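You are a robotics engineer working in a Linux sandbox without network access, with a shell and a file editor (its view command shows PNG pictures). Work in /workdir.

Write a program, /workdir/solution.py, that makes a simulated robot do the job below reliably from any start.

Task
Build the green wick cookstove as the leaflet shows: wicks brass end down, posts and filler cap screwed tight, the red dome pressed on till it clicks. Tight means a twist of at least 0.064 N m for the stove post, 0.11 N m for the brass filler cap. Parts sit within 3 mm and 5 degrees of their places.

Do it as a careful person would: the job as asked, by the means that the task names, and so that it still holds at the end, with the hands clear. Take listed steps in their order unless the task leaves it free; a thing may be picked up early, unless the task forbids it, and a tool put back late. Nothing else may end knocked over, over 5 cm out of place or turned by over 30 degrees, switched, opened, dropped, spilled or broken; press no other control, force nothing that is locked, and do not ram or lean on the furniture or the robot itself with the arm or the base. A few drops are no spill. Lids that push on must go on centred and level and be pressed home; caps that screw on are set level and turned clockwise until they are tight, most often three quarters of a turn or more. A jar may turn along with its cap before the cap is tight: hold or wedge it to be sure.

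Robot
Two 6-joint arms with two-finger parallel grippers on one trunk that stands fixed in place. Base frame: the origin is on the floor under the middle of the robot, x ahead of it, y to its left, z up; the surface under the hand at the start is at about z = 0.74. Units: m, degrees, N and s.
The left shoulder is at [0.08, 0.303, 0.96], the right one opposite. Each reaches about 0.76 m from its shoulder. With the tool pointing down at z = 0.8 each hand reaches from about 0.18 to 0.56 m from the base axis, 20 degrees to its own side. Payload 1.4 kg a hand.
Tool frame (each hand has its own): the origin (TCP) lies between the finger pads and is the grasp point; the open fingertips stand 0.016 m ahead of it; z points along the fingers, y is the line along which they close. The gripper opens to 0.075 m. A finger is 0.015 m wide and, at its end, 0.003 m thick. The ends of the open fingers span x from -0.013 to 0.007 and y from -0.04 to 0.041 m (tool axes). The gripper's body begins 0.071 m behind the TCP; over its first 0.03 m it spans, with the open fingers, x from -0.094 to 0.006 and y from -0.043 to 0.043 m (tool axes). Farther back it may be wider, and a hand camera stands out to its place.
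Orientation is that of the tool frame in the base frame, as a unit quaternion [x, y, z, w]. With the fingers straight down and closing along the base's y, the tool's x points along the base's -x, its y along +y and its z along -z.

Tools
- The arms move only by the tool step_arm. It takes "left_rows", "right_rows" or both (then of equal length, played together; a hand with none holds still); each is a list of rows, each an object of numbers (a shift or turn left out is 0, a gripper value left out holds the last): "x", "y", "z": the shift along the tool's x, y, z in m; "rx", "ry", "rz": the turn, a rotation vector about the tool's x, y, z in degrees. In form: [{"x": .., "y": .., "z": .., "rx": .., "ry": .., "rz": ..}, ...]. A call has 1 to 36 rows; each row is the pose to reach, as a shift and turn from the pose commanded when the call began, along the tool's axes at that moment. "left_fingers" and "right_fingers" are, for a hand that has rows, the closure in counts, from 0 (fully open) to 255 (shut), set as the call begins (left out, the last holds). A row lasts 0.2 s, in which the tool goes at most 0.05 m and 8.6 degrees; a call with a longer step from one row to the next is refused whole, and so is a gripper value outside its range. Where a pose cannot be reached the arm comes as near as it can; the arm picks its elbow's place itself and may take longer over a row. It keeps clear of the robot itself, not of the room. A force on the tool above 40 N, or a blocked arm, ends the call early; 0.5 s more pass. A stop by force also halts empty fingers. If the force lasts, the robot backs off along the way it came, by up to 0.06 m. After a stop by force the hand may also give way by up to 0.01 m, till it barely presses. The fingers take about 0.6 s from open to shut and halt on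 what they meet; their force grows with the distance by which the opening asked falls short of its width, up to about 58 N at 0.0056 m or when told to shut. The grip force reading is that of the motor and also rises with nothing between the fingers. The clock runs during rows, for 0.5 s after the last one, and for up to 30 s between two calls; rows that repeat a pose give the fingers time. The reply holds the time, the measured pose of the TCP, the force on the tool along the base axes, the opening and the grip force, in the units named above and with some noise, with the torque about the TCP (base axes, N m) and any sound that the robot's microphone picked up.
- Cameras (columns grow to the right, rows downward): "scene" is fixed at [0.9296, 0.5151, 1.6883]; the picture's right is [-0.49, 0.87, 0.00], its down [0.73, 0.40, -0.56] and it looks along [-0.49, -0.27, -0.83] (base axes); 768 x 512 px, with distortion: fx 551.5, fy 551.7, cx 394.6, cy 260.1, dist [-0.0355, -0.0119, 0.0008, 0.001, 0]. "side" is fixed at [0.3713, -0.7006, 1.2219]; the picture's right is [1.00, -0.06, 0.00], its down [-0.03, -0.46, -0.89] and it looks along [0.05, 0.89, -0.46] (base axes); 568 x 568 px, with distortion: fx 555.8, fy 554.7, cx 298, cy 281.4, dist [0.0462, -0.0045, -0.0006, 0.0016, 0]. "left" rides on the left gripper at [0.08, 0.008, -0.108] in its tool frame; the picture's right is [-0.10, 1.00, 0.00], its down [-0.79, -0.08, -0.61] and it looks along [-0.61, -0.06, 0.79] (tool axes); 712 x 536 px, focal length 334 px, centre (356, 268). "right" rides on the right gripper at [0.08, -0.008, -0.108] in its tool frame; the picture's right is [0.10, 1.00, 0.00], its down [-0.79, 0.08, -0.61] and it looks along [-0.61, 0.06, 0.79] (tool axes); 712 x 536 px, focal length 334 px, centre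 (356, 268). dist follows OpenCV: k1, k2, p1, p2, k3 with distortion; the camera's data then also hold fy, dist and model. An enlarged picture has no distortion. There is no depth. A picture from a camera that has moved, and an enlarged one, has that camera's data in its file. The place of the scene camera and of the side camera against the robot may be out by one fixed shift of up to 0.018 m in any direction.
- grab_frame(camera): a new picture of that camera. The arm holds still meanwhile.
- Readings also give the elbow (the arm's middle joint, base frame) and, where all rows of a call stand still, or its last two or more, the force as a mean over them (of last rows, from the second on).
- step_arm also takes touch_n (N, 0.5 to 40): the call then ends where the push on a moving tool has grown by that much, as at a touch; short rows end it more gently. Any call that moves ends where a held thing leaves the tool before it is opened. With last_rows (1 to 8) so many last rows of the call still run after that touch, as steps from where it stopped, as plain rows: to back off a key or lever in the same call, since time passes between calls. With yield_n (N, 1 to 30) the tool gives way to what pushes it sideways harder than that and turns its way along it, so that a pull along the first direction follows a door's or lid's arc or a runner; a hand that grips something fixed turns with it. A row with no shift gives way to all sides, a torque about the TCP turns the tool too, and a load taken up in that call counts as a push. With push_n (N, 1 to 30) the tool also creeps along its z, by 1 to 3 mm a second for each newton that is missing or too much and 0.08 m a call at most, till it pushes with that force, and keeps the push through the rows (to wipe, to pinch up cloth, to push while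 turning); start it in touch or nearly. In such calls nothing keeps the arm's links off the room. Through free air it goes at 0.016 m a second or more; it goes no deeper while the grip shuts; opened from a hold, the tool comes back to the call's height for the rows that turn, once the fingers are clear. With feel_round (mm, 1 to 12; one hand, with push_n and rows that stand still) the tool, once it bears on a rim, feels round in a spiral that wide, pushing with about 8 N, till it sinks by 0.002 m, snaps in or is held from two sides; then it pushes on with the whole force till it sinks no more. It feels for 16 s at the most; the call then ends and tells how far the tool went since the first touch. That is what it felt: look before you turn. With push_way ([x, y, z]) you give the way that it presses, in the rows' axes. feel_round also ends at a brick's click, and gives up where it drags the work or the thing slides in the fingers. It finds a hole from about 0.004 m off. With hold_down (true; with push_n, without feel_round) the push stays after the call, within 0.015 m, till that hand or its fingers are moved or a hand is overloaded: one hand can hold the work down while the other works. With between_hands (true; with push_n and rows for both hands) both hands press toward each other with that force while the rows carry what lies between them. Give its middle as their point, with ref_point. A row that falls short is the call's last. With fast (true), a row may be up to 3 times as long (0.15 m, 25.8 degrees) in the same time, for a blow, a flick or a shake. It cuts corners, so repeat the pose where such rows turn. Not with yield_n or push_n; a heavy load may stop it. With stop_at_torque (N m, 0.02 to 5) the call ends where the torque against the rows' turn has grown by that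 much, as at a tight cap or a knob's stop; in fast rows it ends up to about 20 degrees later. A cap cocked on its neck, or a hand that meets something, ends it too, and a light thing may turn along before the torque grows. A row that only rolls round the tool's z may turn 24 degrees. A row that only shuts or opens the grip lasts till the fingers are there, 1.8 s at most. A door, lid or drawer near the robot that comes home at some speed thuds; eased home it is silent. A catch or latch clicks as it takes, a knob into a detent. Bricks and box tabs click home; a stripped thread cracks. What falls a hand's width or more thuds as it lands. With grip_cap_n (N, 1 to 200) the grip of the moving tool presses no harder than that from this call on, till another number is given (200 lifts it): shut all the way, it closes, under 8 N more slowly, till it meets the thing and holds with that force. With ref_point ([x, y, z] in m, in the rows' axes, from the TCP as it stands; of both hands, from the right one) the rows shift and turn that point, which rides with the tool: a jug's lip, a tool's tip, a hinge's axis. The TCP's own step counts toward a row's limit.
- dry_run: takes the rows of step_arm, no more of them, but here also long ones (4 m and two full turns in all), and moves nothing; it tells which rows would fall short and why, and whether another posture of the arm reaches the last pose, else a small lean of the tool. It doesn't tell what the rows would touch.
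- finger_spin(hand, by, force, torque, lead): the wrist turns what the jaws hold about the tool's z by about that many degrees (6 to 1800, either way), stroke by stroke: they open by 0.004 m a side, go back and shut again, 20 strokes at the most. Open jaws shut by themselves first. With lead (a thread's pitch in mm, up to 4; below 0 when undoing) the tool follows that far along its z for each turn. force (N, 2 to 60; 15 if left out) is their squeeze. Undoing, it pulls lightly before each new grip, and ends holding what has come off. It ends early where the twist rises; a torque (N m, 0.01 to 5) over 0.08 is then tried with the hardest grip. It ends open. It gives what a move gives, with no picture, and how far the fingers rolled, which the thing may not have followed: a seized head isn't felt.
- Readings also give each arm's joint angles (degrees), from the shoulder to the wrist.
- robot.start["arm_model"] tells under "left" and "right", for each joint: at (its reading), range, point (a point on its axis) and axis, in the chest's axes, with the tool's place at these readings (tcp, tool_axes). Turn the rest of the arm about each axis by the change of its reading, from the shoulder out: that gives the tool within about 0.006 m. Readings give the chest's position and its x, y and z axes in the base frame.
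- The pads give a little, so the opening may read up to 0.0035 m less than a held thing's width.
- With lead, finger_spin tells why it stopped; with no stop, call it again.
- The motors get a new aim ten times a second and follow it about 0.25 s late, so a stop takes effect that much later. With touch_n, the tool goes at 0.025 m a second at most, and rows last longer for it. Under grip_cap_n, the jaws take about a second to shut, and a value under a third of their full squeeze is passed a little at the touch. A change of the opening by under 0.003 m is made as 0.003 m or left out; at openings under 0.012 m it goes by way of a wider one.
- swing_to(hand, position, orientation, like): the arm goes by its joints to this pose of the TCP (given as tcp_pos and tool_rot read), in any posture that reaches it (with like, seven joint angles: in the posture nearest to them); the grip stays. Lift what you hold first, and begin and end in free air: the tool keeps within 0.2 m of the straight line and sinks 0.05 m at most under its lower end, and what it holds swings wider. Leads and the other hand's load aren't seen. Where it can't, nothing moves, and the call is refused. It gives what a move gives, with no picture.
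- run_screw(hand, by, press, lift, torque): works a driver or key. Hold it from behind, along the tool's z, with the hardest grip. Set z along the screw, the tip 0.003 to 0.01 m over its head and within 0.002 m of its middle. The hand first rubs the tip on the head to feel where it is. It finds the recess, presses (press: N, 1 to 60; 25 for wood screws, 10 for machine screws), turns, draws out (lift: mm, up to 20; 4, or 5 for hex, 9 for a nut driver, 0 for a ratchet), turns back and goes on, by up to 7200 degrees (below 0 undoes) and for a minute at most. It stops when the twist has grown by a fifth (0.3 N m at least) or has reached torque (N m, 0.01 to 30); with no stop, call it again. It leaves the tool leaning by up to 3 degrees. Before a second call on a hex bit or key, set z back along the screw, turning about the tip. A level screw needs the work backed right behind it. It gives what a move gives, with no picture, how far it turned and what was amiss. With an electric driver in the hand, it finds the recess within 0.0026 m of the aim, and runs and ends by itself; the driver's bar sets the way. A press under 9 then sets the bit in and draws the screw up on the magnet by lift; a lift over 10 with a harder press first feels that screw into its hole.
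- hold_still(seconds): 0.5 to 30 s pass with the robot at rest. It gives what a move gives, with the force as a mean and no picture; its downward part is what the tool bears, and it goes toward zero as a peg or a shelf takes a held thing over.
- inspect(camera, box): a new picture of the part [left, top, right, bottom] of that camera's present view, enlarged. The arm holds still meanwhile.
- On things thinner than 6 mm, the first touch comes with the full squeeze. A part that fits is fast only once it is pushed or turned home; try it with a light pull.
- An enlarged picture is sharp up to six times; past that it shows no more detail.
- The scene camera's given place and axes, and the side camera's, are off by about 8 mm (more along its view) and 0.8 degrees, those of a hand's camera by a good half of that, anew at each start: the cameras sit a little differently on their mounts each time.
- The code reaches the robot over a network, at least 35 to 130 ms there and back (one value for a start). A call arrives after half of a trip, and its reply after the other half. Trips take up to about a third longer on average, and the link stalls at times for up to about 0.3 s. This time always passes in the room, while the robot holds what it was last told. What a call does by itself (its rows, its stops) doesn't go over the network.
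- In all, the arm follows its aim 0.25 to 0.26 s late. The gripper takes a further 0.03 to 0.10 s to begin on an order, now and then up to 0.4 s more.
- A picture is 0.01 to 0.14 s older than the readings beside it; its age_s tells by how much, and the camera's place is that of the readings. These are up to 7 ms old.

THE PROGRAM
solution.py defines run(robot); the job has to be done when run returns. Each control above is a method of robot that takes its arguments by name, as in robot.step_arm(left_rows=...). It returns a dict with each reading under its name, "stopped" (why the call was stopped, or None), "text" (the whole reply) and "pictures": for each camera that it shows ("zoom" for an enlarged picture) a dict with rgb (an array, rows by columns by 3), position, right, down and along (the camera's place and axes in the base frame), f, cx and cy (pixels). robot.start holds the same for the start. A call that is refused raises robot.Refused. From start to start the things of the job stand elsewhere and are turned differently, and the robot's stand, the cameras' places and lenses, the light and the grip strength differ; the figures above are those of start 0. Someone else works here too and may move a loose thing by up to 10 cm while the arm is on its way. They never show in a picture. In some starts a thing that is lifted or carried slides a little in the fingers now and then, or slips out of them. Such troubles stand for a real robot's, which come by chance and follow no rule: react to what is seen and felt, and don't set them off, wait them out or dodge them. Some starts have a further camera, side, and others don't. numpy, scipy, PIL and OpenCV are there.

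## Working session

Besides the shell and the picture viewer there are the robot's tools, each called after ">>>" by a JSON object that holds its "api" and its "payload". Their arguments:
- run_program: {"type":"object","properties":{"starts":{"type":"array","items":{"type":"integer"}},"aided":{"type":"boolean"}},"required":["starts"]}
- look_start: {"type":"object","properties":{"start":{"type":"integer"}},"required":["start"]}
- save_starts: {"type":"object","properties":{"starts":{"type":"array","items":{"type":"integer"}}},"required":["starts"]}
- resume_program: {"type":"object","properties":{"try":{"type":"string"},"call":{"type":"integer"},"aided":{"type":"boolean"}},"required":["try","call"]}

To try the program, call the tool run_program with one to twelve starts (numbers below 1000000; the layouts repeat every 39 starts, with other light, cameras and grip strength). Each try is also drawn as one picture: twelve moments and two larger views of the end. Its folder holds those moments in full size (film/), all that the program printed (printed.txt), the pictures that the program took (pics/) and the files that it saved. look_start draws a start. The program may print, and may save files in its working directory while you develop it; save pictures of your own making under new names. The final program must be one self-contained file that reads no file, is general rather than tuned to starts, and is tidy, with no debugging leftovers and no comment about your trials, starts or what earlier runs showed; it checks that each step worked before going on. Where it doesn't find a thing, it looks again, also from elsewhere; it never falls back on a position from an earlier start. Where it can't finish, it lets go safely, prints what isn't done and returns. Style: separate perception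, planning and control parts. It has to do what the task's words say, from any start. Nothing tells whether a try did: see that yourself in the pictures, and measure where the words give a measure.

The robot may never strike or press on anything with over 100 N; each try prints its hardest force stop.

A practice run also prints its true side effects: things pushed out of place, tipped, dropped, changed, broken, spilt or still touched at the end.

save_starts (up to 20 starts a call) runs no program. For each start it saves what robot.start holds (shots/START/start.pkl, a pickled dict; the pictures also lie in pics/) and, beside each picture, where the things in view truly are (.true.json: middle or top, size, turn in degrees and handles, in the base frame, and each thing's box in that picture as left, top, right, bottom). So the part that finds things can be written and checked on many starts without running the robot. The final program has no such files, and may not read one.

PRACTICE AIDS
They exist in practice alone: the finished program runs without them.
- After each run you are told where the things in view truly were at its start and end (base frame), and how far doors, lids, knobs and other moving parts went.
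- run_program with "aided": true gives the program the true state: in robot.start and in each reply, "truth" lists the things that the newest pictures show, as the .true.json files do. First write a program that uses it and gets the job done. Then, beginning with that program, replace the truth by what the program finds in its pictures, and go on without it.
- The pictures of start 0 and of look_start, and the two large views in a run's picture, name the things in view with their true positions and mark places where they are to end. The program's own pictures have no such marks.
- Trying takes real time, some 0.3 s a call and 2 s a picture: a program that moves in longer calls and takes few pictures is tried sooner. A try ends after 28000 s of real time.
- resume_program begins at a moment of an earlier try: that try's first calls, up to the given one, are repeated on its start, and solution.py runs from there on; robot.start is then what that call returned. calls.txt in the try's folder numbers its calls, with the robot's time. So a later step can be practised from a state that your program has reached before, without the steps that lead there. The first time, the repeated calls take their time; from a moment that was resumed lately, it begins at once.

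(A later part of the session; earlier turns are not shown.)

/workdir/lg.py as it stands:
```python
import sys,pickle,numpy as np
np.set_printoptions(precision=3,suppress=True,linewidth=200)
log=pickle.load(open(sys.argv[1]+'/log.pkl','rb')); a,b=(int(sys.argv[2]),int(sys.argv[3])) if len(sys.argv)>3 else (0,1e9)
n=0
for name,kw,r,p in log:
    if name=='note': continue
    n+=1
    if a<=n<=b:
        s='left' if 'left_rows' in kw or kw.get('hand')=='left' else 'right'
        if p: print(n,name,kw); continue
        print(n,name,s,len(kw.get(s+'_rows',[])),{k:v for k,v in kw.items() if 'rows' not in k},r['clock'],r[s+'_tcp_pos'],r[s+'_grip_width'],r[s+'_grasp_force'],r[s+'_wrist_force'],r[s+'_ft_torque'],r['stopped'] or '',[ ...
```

View /workdir/runs/027_start21/film.png

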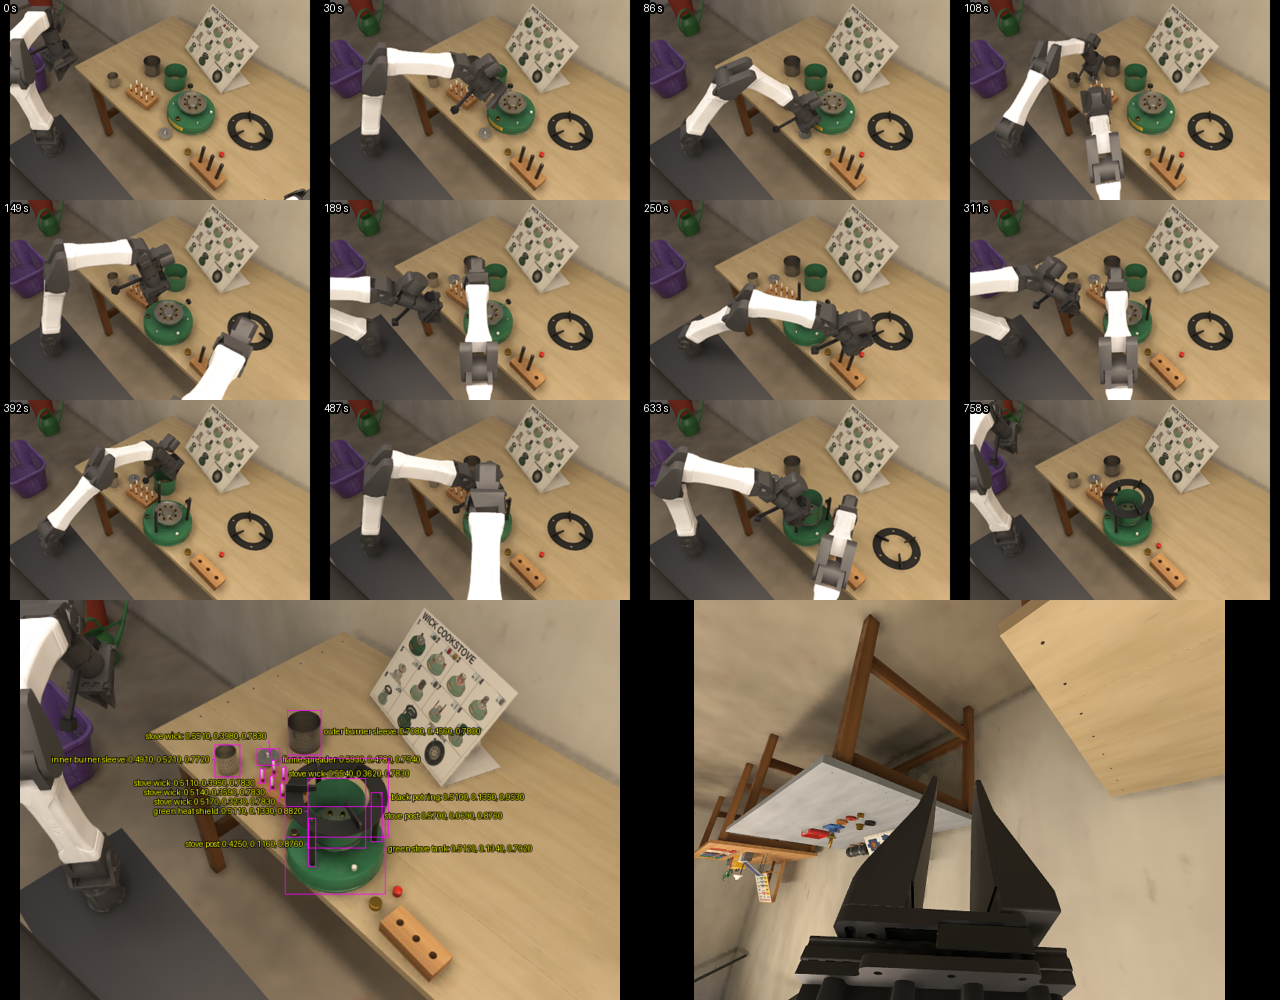

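```bash
cd /workdir && awk -F'[][ ]' '$2>=280 && $2<=385' runs/027_start21/dev.txt | cut -c1-190 | grep -v "obs tank" | head -90; python lg.py runs/027_start21 288 290 | cut -c1-250;  python lg.py runs/027_start21 304 304 | cut -c1-250; python lg.py runs/027_start21 321 321 | cut -c1-250
```

```text
[280 74 764] obs heat shield f635 score 0.78 n347 [ 0.8  -0.45  1.11 -0.17  0.31 -0.02]
[280 74 764] obs heat shield f1374 score 0.70 n378 [ 0.66 -0.82 -0.54 -0.25 -0.11 -0.03]
[280 74 764] SEATED heat shield True [0.67 0.13 0.47]
[280 74 764] PLAN heat shield left 1.34 36 -10
[283 74 776] obs heat shield f736 score 0.71 n416 [-0.74  1.45 -1.    0.24  0.03  0.03]
[286 75 782] obs heat shield f600 score 0.71 n391 [ 0.04 -2.4  -1.09  0.04  0.14 -0.09]
[289 75 787] at grip w14.2 F [-0.6 -0.1  0.1] T [ 0.02  0.   -0.02] [-0.23 -0.35 -1.43  0.02  0.03  0.  ]  
[290 75 791] TROUBLE the fingers missed the heat shield
[293 75 798] PLAN heat shield left 1.33 36 -10
[295 75 800] obs heat shield f734 score 0.73 n406 [ 7.25  0.12  0.68 -0.13 -0.1  -0.03]
[299 75 808] obs heat shield f606 score 0.72 n380 [ 1.24 -3.07 -0.22  0.15 -0.02 -0.07]
[303 75 812] at grip w14.2 F [-1.5 -0.1  0.6] T [-0.03  0.01 -0.01] [ 0.68 -0.09  0.87 -0.04 -0.08 -0.11]  
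[304 75 816] TROUBLE the fingers missed the heat shield
[307 76 823] PLAN heat shield left 1.46 36 -20
[309 76 826] obs heat shield f729 score 0.71 n406 [ 5.23  0.29  0.71  0.09 -0.12 -0.04]
[313 76 832] obs heat shield f608 score 0.72 n347 [ 0.4  -1.52 -0.67  0.22  0.09 -0.09]
[320 76 840] at grip w14.2 F [-2.  -0.6  0.5] T [ 0.01 -0.03 -0.03] [ 1.24  0.43  2.39  0.07 -0.39  0.15]  
[321 76 842] TROUBLE the fingers missed the heat shield
[324 76 847] PLAN heat shield left 1.6 36 -20
[326 77 851] obs heat shield f724 score 0.69 n407 [ 8.93 -0.52  0.39 -0.11 -0.2  -0.05]
[330 77 858] obs heat shield f610 score 0.73 n377 [ 1.46 -2.83  0.59  0.26 -0.07 -0.14]
[337 77 865] at grip w13.9 F [2.7 0.3 0.3] T [0.01 0.01 0.02] [-2.14 -0.54 -4.13 -0.04  0.45  0.15]  
[338 77 869] gripped w1.7 F [-1.1 -0.9  0.7] T [-0.01 -0.13  0.01] [-0.05  0.43  0.48 -0.05 -0.01 -0.13]  
[341 77 877] obs heat shield f594 score 0.80 n334 [ 4.83 -3.52 -2.22 -1.37  0.07 -2.98]
[341 77 877] held [ 4.76 -3.83 -2.62 -1.33  0.09 -2.92]
[345 78 895] obs heat shield f480 score 0.81 n310 [-0.19 -0.34 -0.2  -0.19  0.05  0.05]
[345 78 895] obs heat shield f557 score 0.79 n105 [ 1.31 -0.81 -1.14 -0.29  0.27 -0.68]
[346 78 897] drop 9.1 miss [ -3.04   0.54 108.91   1.04  -0.06] F [ 1.4 -1.6 -1.2] w1.7  
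[347 78 900] drop 30.9 miss [-1.54  0.76 77.58  0.57  0.01] F [ 2.3 -1.  -1.6] w1.7  
[348 78 903] drop 29.6 miss [-0.29  0.33 48.3   0.43 -0.01] F [ 2.1 -1.5 -1.4] w1.7  
[349 78 906] drop 30.3 miss [ 1.35  0.06 21.28 -0.21  0.06] F [ 0.  -0.5 -1.5] w1.7  
[350 78 908] drop 8.3 miss [ 0.04  0.36 12.99 -0.04 -0.03] F [ 0.1 -0.1 -2.7] w1.7  
[352 79 911] obs heat shield f596 score 0.76 n287 [ 0.01  0.06 -0.19 -0.05 -0.02 -0.01]
[352 79 911] obs heat shield f1278 score 0.66 n305 [-0.34  2.22 -0.61 -0.33  0.12  0.26]
[353 79 915] drop 2.4 miss [1.5  1.07 9.28 0.13 0.15] F [-1.7  0.8 -3.1] w1.7  
[354 79 917] drop 2.4 miss [ 0.99 -0.58  8.79  0.04  0.2 ] F [ 1.2 -0.1 -1.9] w1.7  
[355 79 919] drop 2.4 miss [-0.18 -0.08  5.19  0.3   0.05] F [ 0.3 -0.3 -1.3] w1.7  
[356 79 921] drop 2.4 miss [-0.5  -0.74  4.34  0.18  0.06] F [-1.4  0.5  0.9] w1.7  
[357 79 923] drop 2.4 miss [ 1.23 -1.07  3.85 -0.09  0.2 ] F [-0.8  1.   3.7] w1.7  
[359 80 926] obs heat shield f596 score 0.83 n261 [-0.87  0.4   0.22  0.3   0.56 -0.07]
[359 80 926] obs heat shield f1278 score 0.62 n276 [ 0.52  1.    0.41 -0.21  0.04  0.06]
[360 80 931] drop 0.0 miss [ 1.98  0.44  4.5   0.38 -0.07] F [-2.4  1.7  0.8] w1.7  
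[361 80 932] drop 2.4 miss [ 5.43 -1.6   4.46 -0.48  0.45] F [0.  0.4 5.7] w1.7  
[362 80 935] drop 0.0 miss [ 5.32 -1.84  4.67 -0.66  0.54] F [1.1 0.7 1.6] w1.7  
[363 80 937] drop 0.4 miss [ 4.15 -2.66  4.6  -0.46  0.27] F [-1.7  0.3  0.4] w1.7  
[364 80 939] drop 2.4 miss [ 4.44 -1.34  4.35 -0.38  0.41] F [ 1.1 -0.1  3.2] w1.7  
[366 80 942] obs heat shield f597 score 0.80 n259 [-2.15  0.02  0.25  0.08  1.21  0.05]
[366 80 942] obs heat shield f1285 score 0.64 n270 [ 0.43  0.24  0.14 -0.05 -0.03 -0.05]
[367 80 945] drop 0.0 miss [ 2.6  -1.44  4.82  0.28  0.29] F [ 0.8 -0.8  2. ] w1.7  
[368 80 947] drop 0.4 miss [ 2.09 -2.42  4.86 -0.05  0.3 ] F [0.6 0.  0.4] w1.7  
[369 80 949] drop 2.4 miss [ 2.29 -1.88  4.56 -0.22  0.39] F [ 2.1 -0.7  4.3] w1.7  
[372 81 955] obs heat shield f464 score 0.78 n257 [ 0.84  0.22  0.63 -0.06 -0.25  0.26]
[372 81 955] obs heat shield f727 score 0.70 n205 [-0.56  1.03 -0.69 -0.18  0.24  0.21]
[373 81 959] drop 1.0 miss [-8.38  3.44 10.54  1.85 -0.44] F [ 1.9 -0.4 -1.6] w1.7  
[375 81 962] obs heat shield f596 score 0.79 n283 [ 0.44  0.02 -0.1  -0.03 -0.1  -0.11]
[375 81 962] obs heat shield f1278 score 0.62 n337 [-0.53  0.67 -0.22 -0.17  0.13  0.22]
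[376 81 965] drop 2.4 miss [-3.65  1.41  8.72  1.08  0.1 ] F [-0.2  0.7 -2.3] w1.7  
[377 81 967] drop 0.5 miss [-1.62 -0.48  8.71  0.6   0.27] F [ 0.6  0.8 -2.2] w1.7  
[378 81 968] drop 0.5 miss [-0.92  0.1   7.13  0.39  0.14] F [ 0.3 -1.1 -2.1] w1.7  
[379 81 970] drop 2.4 miss [ 0.3  -0.48  5.63  0.22  0.23] F [-0.1  0.1 -1.4] w1.7  
[380 81 972] drop 2.4 miss [ 1.43 -0.58  4.27 -0.07  0.13] F [0.  0.7 1.3] w1.7  
[382 82 976] obs heat shield f596 score 0.81 n257 [-1.28 -0.06  0.19  0.05  0.58  0.16]
[382 82 976] obs heat shield f1278 score 0.61 n294 [ 0.47  0.86 -0.1  -0.1  -0.   -0.11]
[383 82 980] drop 0.4 miss [1.65 0.35 4.73 0.19 0.06] F [ 0.3 -1.8  1.7] w1.7  
[384 82 983] drop 0.4 miss [1.65 0.15 4.83 0.02 0.16] F [1.5 0.2 0.8] w1.7  
[385 82 985] drop 2.4 miss [ 2.16 -0.95  4.14 -0.25  0.3 ] F [-0.7  1.1  1.6] w1.7  
288 step_arm left 1 {} 395.8 [0.6647, 0.26, 0.845] 0.0142 0.0 [-2.9, 0.6, -0.3] [0.01, 0.02, 0.0]  
289 step_arm left 2 {} 396.8 [0.6655, 0.2595, 0.8351] 0.0142 0.0 [-0.6, -0.1, 0.1] [0.02, 0.0, -0.02]  
290 step_arm left 4 {'grip_cap_n': 40.0, 'left_fingers': 255} 398.8 [0.666, 0.2594, 0.8353] 0.0012 35.3 [-4.0, 0.2, -0.2] [-0.1, -0.02, -0.01]  
304 step_arm left 4 {'grip_cap_n': 40.0, 'left_fingers': 255} 414.8 [0.6731, 0.2574, 0.8364] 0.0012 35.2 [-4.3, 0.1, 0.3] [0.0, -0.04, 0.01]  
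321 step_arm left 4 {'grip_cap_n': 40.0, 'left_fingers': 255} 432.4 [0.6688, 0.2598, 0.8399] 0.0009 2.8 [-2.6, -0.8, 0.1] [-0.03, 0.01, -0.02]  
```

```bash
cd /workdir && awk -F'[][ ]' '$2>=199 && $2<=245' runs/027_start21/dev.txt | cut -c1-150 | grep -v "obs tank"; echo;  awk -F'[][ ]' '$2>=468 && $2<=485' runs/027_start21/dev.txt | cut -c1-150 | grep -v "obs "; echo; awk -F'[][ ]' '$2>=212 && $2<=264' runs/027_start0/dev.txt | cut -c1-150 | grep -v "obs "
```

```text
[201 60 572] obs post f334 score 0.84 n52 [ 1.36 -1.67  0.3  -0.65 -0.72 -0.02]
[201 60 572] obs post f467 score 0.96 n51 [-5.17  1.44  0.43 -1.25  1.38 -0.05]
[202 60 574] drop 8.5 miss [-2.26 -3.28 50.44  0.49  0.36] F [ 1.7  2.8 -0.9] w12.8  
[203 60 577] drop 26.7 miss [-0.84 -1.61 23.04  0.67  0.56] F [ 0.2 -0.4 -0.6] w12.8  
[204 60 578] drop 4.3 miss [ 0.49 -0.01 18.12 -0.01 -0.06] F [3.2 3.1 0.2] w12.8  
[207 61 583] obs post f334 score 0.76 n55 [ 1.73 -0.04  1.25 -0.12 -0.07  0.16]
[207 61 583] obs post f727 score 0.91 n71 [-1.02  0.06 -0.   -0.24  0.08 -0.06]
[208 61 585] drop 2.4 miss [ 0.97  0.44 17.54  0.01 -0.25] F [-3.5 -2.4 -2. ] w12.8  
[209 61 587] drop 2.4 miss [ 0.33 -0.39 14.59  0.14 -0.1 ] F [-0.4  0.7 -0.5] w12.8  
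[210 61 589] drop 2.4 miss [-0.31 -0.12 11.12  0.24 -0.06] F [1.5 2.6 1.4] w12.8  
[211 61 591] drop 2.4 miss [ 1.11  2.01 10.63  0.2   0.09] F [-2.2 -1.8 -0.6] w12.8  
[212 61 593] drop 2.4 miss [ 1.46  1.9  10.53 -0.08 -0.22] F [1.2 2.6 5.7] w12.8  
[215 61 599] obs post f334 score 0.74 n55 [ 0.78  0.89 -1.19  0.22  0.05  0.09]
[215 61 599] obs post f755 score 0.89 n71 [-0.9  -0.07 -0.05 -0.05  0.21 -0.01]
[216 61 603] drop 0.0 miss [ 3.37  1.48 11.55 -0.28 -0.5 ] F [0.5 0.1 2.1] w12.8  
[217 61 605] drop 2.4 miss [ 2.47  2.05 11.17 -0.25 -0.39] F [-1.9 -3.   2.7] w12.8  
[218 61 607] drop 2.4 miss [ 2.52  2.35 10.97 -0.28 -0.5 ] F [1.7 0.8 8.8] w12.8  
[219 61 611] drop 0.0 miss [ 2.52  2.83 11.09 -0.25 -0.4 ] F [0.8 0.7 4. ] w12.8  
[220 61 613] drop 0.4 miss [ 2.52  2.34 10.91 -0.35 -0.31] F [ 0.2 -1.9  3.1] w12.8  
[223 62 619] obs post f334 score 0.74 n55 [-0.64  0.46 -0.73  0.31  0.04 -0.06]
[223 62 619] obs post f752 score 0.88 n72 [-0.37 -0.11 -0.2  -0.11  0.08  0.02]
[224 62 622] drop 0.4 miss [ 1.14  2.85 11.03  0.04 -0.24] F [-1.2 -1.4  3.7] w12.8  
[225 62 626] drop 0.4 miss [ 1.05  2.1  11.34  0.24 -0.42] F [0.5 0.4 5.4] w12.8  
[226 62 629] drop 0.0 miss [-1.83  1.53 10.82  0.52 -0.06] F [-2.2 -1.7  3.2] w12.8  
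[230 62 639] obs post f334 score 0.86 n55 [ 0.94 -0.77  0.01  0.02 -0.07 -0.05]
[230 62 639] obs post f533 score 0.94 n51 [-1.79  0.41 -0.43 -0.05  0.41  0.03]
[231 62 643] drop 5.7 miss [-6.53 -4.93 15.64  1.68  1.06] F [ 2.7  2.6 -0.1] w12.8  
[234 63 649] obs post f334 score 0.78 n55 [ 2.03  0.11  1.08  0.06 -0.17  0.17]
[234 63 649] obs post f734 score 0.93 n69 [-0.69 -0.19 -0.13 -0.13  0.19 -0.02]
[235 63 653] drop 0.5 miss [-2.29 -0.38 13.32  0.91  0.05] F [ 2.3  2.  -0.9] w12.8  
[236 63 654] drop 0.5 miss [-1.09  0.15 14.61  0.46  0.13] F [-2.2 -2.5 -0.8] w12.8  
[237 63 656] drop 2.4 miss [-0.53 -0.41 11.69  0.32  0.01] F [-1.  -1.3 -2.9] w12.8  
[238 63 658] drop 2.4 miss [ 0.13  0.03 10.39  0.32 -0.12] F [-0.7 -1.2 -0.6] w12.8  
[239 63 660] drop 2.4 miss [0.8  0.08 6.51 0.16 0.05] F [ 3.9  4.  -0.2] w12.8  
[240 63 663] drop 4.9 miss [ 0.28  0.83  2.74  0.09 -0.03] F [1.7 1.9 3.7] w12.8  
[245 63 673] obs post f585 score 0.66 n166 [ 0.38  0.02 -1.41  0.48  0.26  0.07]
[245 63 673] obs post f785 score 0.87 n119 [-0.78 -0.44  0.4   0.22 -1.27  0.04]
[245 63 673] SEATED post True [ 0.35 -0.04  0.04]
[245 63 673] truth [('green stove tank', [0.512, 0.134, 0.792], -138.0, 0), ('stove post', [0.425, 0.116, 0.876], -69.0, 0), ('stove post', [0.57, 0.0
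[245 70 679] STAGE heat shield [0.67 0.32]
[245 70 680] PLAN heat shield left 3.44 48 20

[468 95 1178] drop 0.0 miss [ 1.44 -1.11  4.68  0.02  0.31] F [ 0.9 -0.6  4.6] w1.7  
[472 96 1188] drop 1.0 miss [-8.67  5.98 10.24  2.17 -1.11] F [-1.5  0.6 -1.6] w1.7  
[475 97 1194] drop 2.4 miss [-1.21  2.76  8.56  0.65 -0.28] F [-0.3  0.9 -1.6] w1.7  
[476 97 1196] drop 0.5 miss [ 0.33  1.48  8.4   0.32 -0.02] F [-1.1  0.6 -1.9] w1.7  
[477 97 1197] drop 2.4 miss [-0.33  0.42  6.51  0.31 -0.02] F [ 0.6 -1.4 -1.6] w1.7  
[478 97 1199] drop 2.4 miss [ 0.31 -0.01  4.1   0.17 -0.04] F [ 0.2  0.4 -2.1] w1.7  
[479 97 1202] drop 2.4 miss [ 0.7   0.44  1.88  0.4  -0.02] F [-0.4 -0.5 -0.6] w1.7  
[480 97 1204] drop 2.9 miss [ 0.59  0.97 -0.31  0.31  0.03] F [-0.2  0.7 -1.7] w1.7  
[481 97 1206] drop 1.5 miss [ 0.78 -0.34 -1.21  0.13  0.13] F [ 0.4 -0.4  1.4] w1.7  
[485 97 1212] SEATED heat shield True [ 1.4  -1.63  0.27]
[485 97 1212] truth [('green stove tank', [0.512, 0.134, 0.792], -138.0, 0), ('green heat shield', [0.511, 0.133, 0.882], -39.0, 0)]
[485 99 1214] TOW pot ring right [-81.  47.] 43 [(array([ 0.77, -0.16]), 7), (array([ 0.72, -0.2 ]), 46)]

[214 67 572] drop 13.7 miss [ -3.05   2.79 107.13   0.98  -0.43] F [ 2.3 -1.7 -1.2] w2.4  
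[215 67 574] drop 29.1 miss [-0.57  1.57 79.08  0.54 -0.17] F [ 1.8 -1.2 -1.8] w2.4  
[216 67 576] drop 31.1 miss [-0.6  -0.21 47.64  0.26 -0.04] F [ 1.8 -0.4 -1.1] w2.4  
[217 67 578] drop 29.6 miss [ 0.18 -0.54 19.51 -0.02  0.09] F [ 1.6 -1.  -2. ] w2.4  
[218 67 580] drop 6.5 miss [ 1.33 -0.19 12.93 -0.13  0.34] F [ 1.  -0.4 -2.2] w2.4  
[221 68 585] drop 2.4 miss [ 0.65  0.52 10.49  0.44  0.13] F [-1.6  1.3 -2.2] w2.4  
[222 68 587] drop 2.4 miss [-0.29  0.42  7.63  0.46  0.17] F [ 1.4 -1.  -1.7] w2.4  
[223 68 589] drop 2.4 miss [-0.33  0.44  5.25  0.36  0.21] F [ 1.7 -1.5 -1.2] w2.4  
[224 68 590] drop 2.4 miss [-0.23  0.22  3.65  0.36  0.21] F [ 0.8 -0.5 -1.2] w2.4  
[225 68 592] drop 2.4 miss [-0.64  0.2   1.04  0.36  0.21] F [ 1.  -1.1 -1.9] w2.4  
[226 68 593] drop 2.0 miss [ 0.25 -0.47  0.49  0.18  0.3 ] F [ 0.9  0.8 -1.3] w2.4  
[227 68 596] drop 1.5 miss [ 0.35 -1.23 -0.63  0.17  0.29] F [ 0.2  0.5 -0.1] w2.4  
[228 68 597] drop 1.5 miss [ 1.18 -0.98 -1.3   0.08  0.34] F [0.1 0.1 4.5] w2.4  
[232 69 604] SEATED heat shield True [ 1.28 -0.44  0.17]
[232 69 604] truth [('green stove tank', [0.426, 0.065, 0.792], -65.0, 0), ('green heat shield', [0.427, 0.065, 0.882], 180.0, 0)]
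[232 69 604] PLAN pot ring right 0.49 20 1
[239 69 615] at grip w22.0 F [-0.4 -0.2  0.6] T [-0.03  0.02  0.  ] [-0.17 -0.28  0.01 -0.08  0.15 -0.19]  
[240 69 618] gripped w4.8 F [ 1.3 -1.4  2.4] T [0.02 0.17 0.08] [-0.07 -0.08  0.01  0.01  0.17 -0.16]  
[242 70 622] held [ 0.21  0.03 -0.26 -0.09 -0.14  0.14]
[249 71 654] drop 27.9 miss [-2.39 -1.54 23.11  1.6   0.92] F [ 2.6  3.6 -2.2] w4.8  
[250 71 655] drop 2.1 miss [-0.61 -1.1  20.84  0.64  0.45] F [ 2.5  3.5 -0.7] w4.8  
[253 72 664] drop 2.4 miss [-0.56 -1.09 17.75  0.33  0.24] F [ 1.3  2.5 -0.6] w4.8  
[254 72 666] drop 2.4 miss [ 0.16 -0.85 15.66  0.12  0.24] F [ 1.4  1.7 -1.7] w4.8  
[255 72 668] drop 2.4 miss [ 0.08  0.11 13.88  0.18  0.32] F [ 0.4  1.3 -2.6] w4.8  
[256 72 670] drop 2.4 miss [-0.3   0.04  9.95  0.18  0.31] F [ 2.5  2.7 -1.8] w4.8  
[257 72 672] drop 11.0 miss [ 0.83 -0.45  0.01  0.44  0.32] F [ 1.2  2.7 -2.3] w4.8  
[258 72 674] drop 1.5 miss [ 0.87  0.48 -0.91  0.37  0.25] F [ 0.6  0.4 -2.2] w4.8  
[259 72 677] drop 1.5 miss [ 0.95  0.79 -1.03  0.17  0.02] F [2.5 1.3 2. ] w4.8  
[264 75 687] SEATED pot ring True [ 1.35 -0.73  0.13]
[264 75 687] truth [('green stove tank', [0.426, 0.065, 0.792], -65.0, 0), ('black pot ring', [0.428, 0.065, 0.953], -64.0, 0)]
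```

```bash
cd /workdir && wc -l src/*.py && ls
```

```text
   131 src/arm.py
   125 src/belief.py
    97 src/devrec.py
    12 src/exp0.py
    32 src/exp1.py
    10 src/exp10.py
    11 src/exp11.py
    12 src/exp12.py
    23 src/exp13.py
    48 src/exp14.py
    22 src/exp15.py
    35 src/exp16.py
    12 src/exp17.py
    21 src/exp18.py
    17 src/exp19.py
    59 src/exp2.py
     9 src/exp20.py
    39 src/exp3.py
    31 src/exp3a.py
    20 src/exp4.py
    23 src/exp5.py
    31 src/exp6.py
    32 src/exp7.py
    32 src/exp8.py
    17 src/exp9.py
    25 src/exp_base.py
   125 src/eyes.py
   112 src/finding.py
   308 src/fitter.py
    99 src/job.py
   124 src/kin.py
    92 src/old_survey.py
   108 src/parts.py
   153 src/planning.py
   197 src/room.py
   180 src/shapes.py
   139 src/staging.py
   189 src/vision.py
   148 src/work.py
  2900 total
__pycache__
bak
build.py
dbg.py
dev.txt
dv.py
ed.py
fit1.py
lg.py
mock.py
mockall.sh
mont.py
pics
prof.py
runs
shapefit.py
shots
show.py
solution.py
src
start0
t1.py
t10.py
t11.py
t12.py
t13.py
t14.py
t15.py
t16.py
t17.py
t18.py
t19.py
t2.py
t20.py
t21.py
t22.py
t23.py
t24.py
t25.py
t26.py
t27.py
t28.py
t29.py
t3.py
t30.py
t31.py
t32.py
t33.py
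t34.py
t35.py
t36.py
t37.py
t38.py
t39.py
t4.py
t5.py
t6.py
t7.py
t8.py
t9.py
v
```

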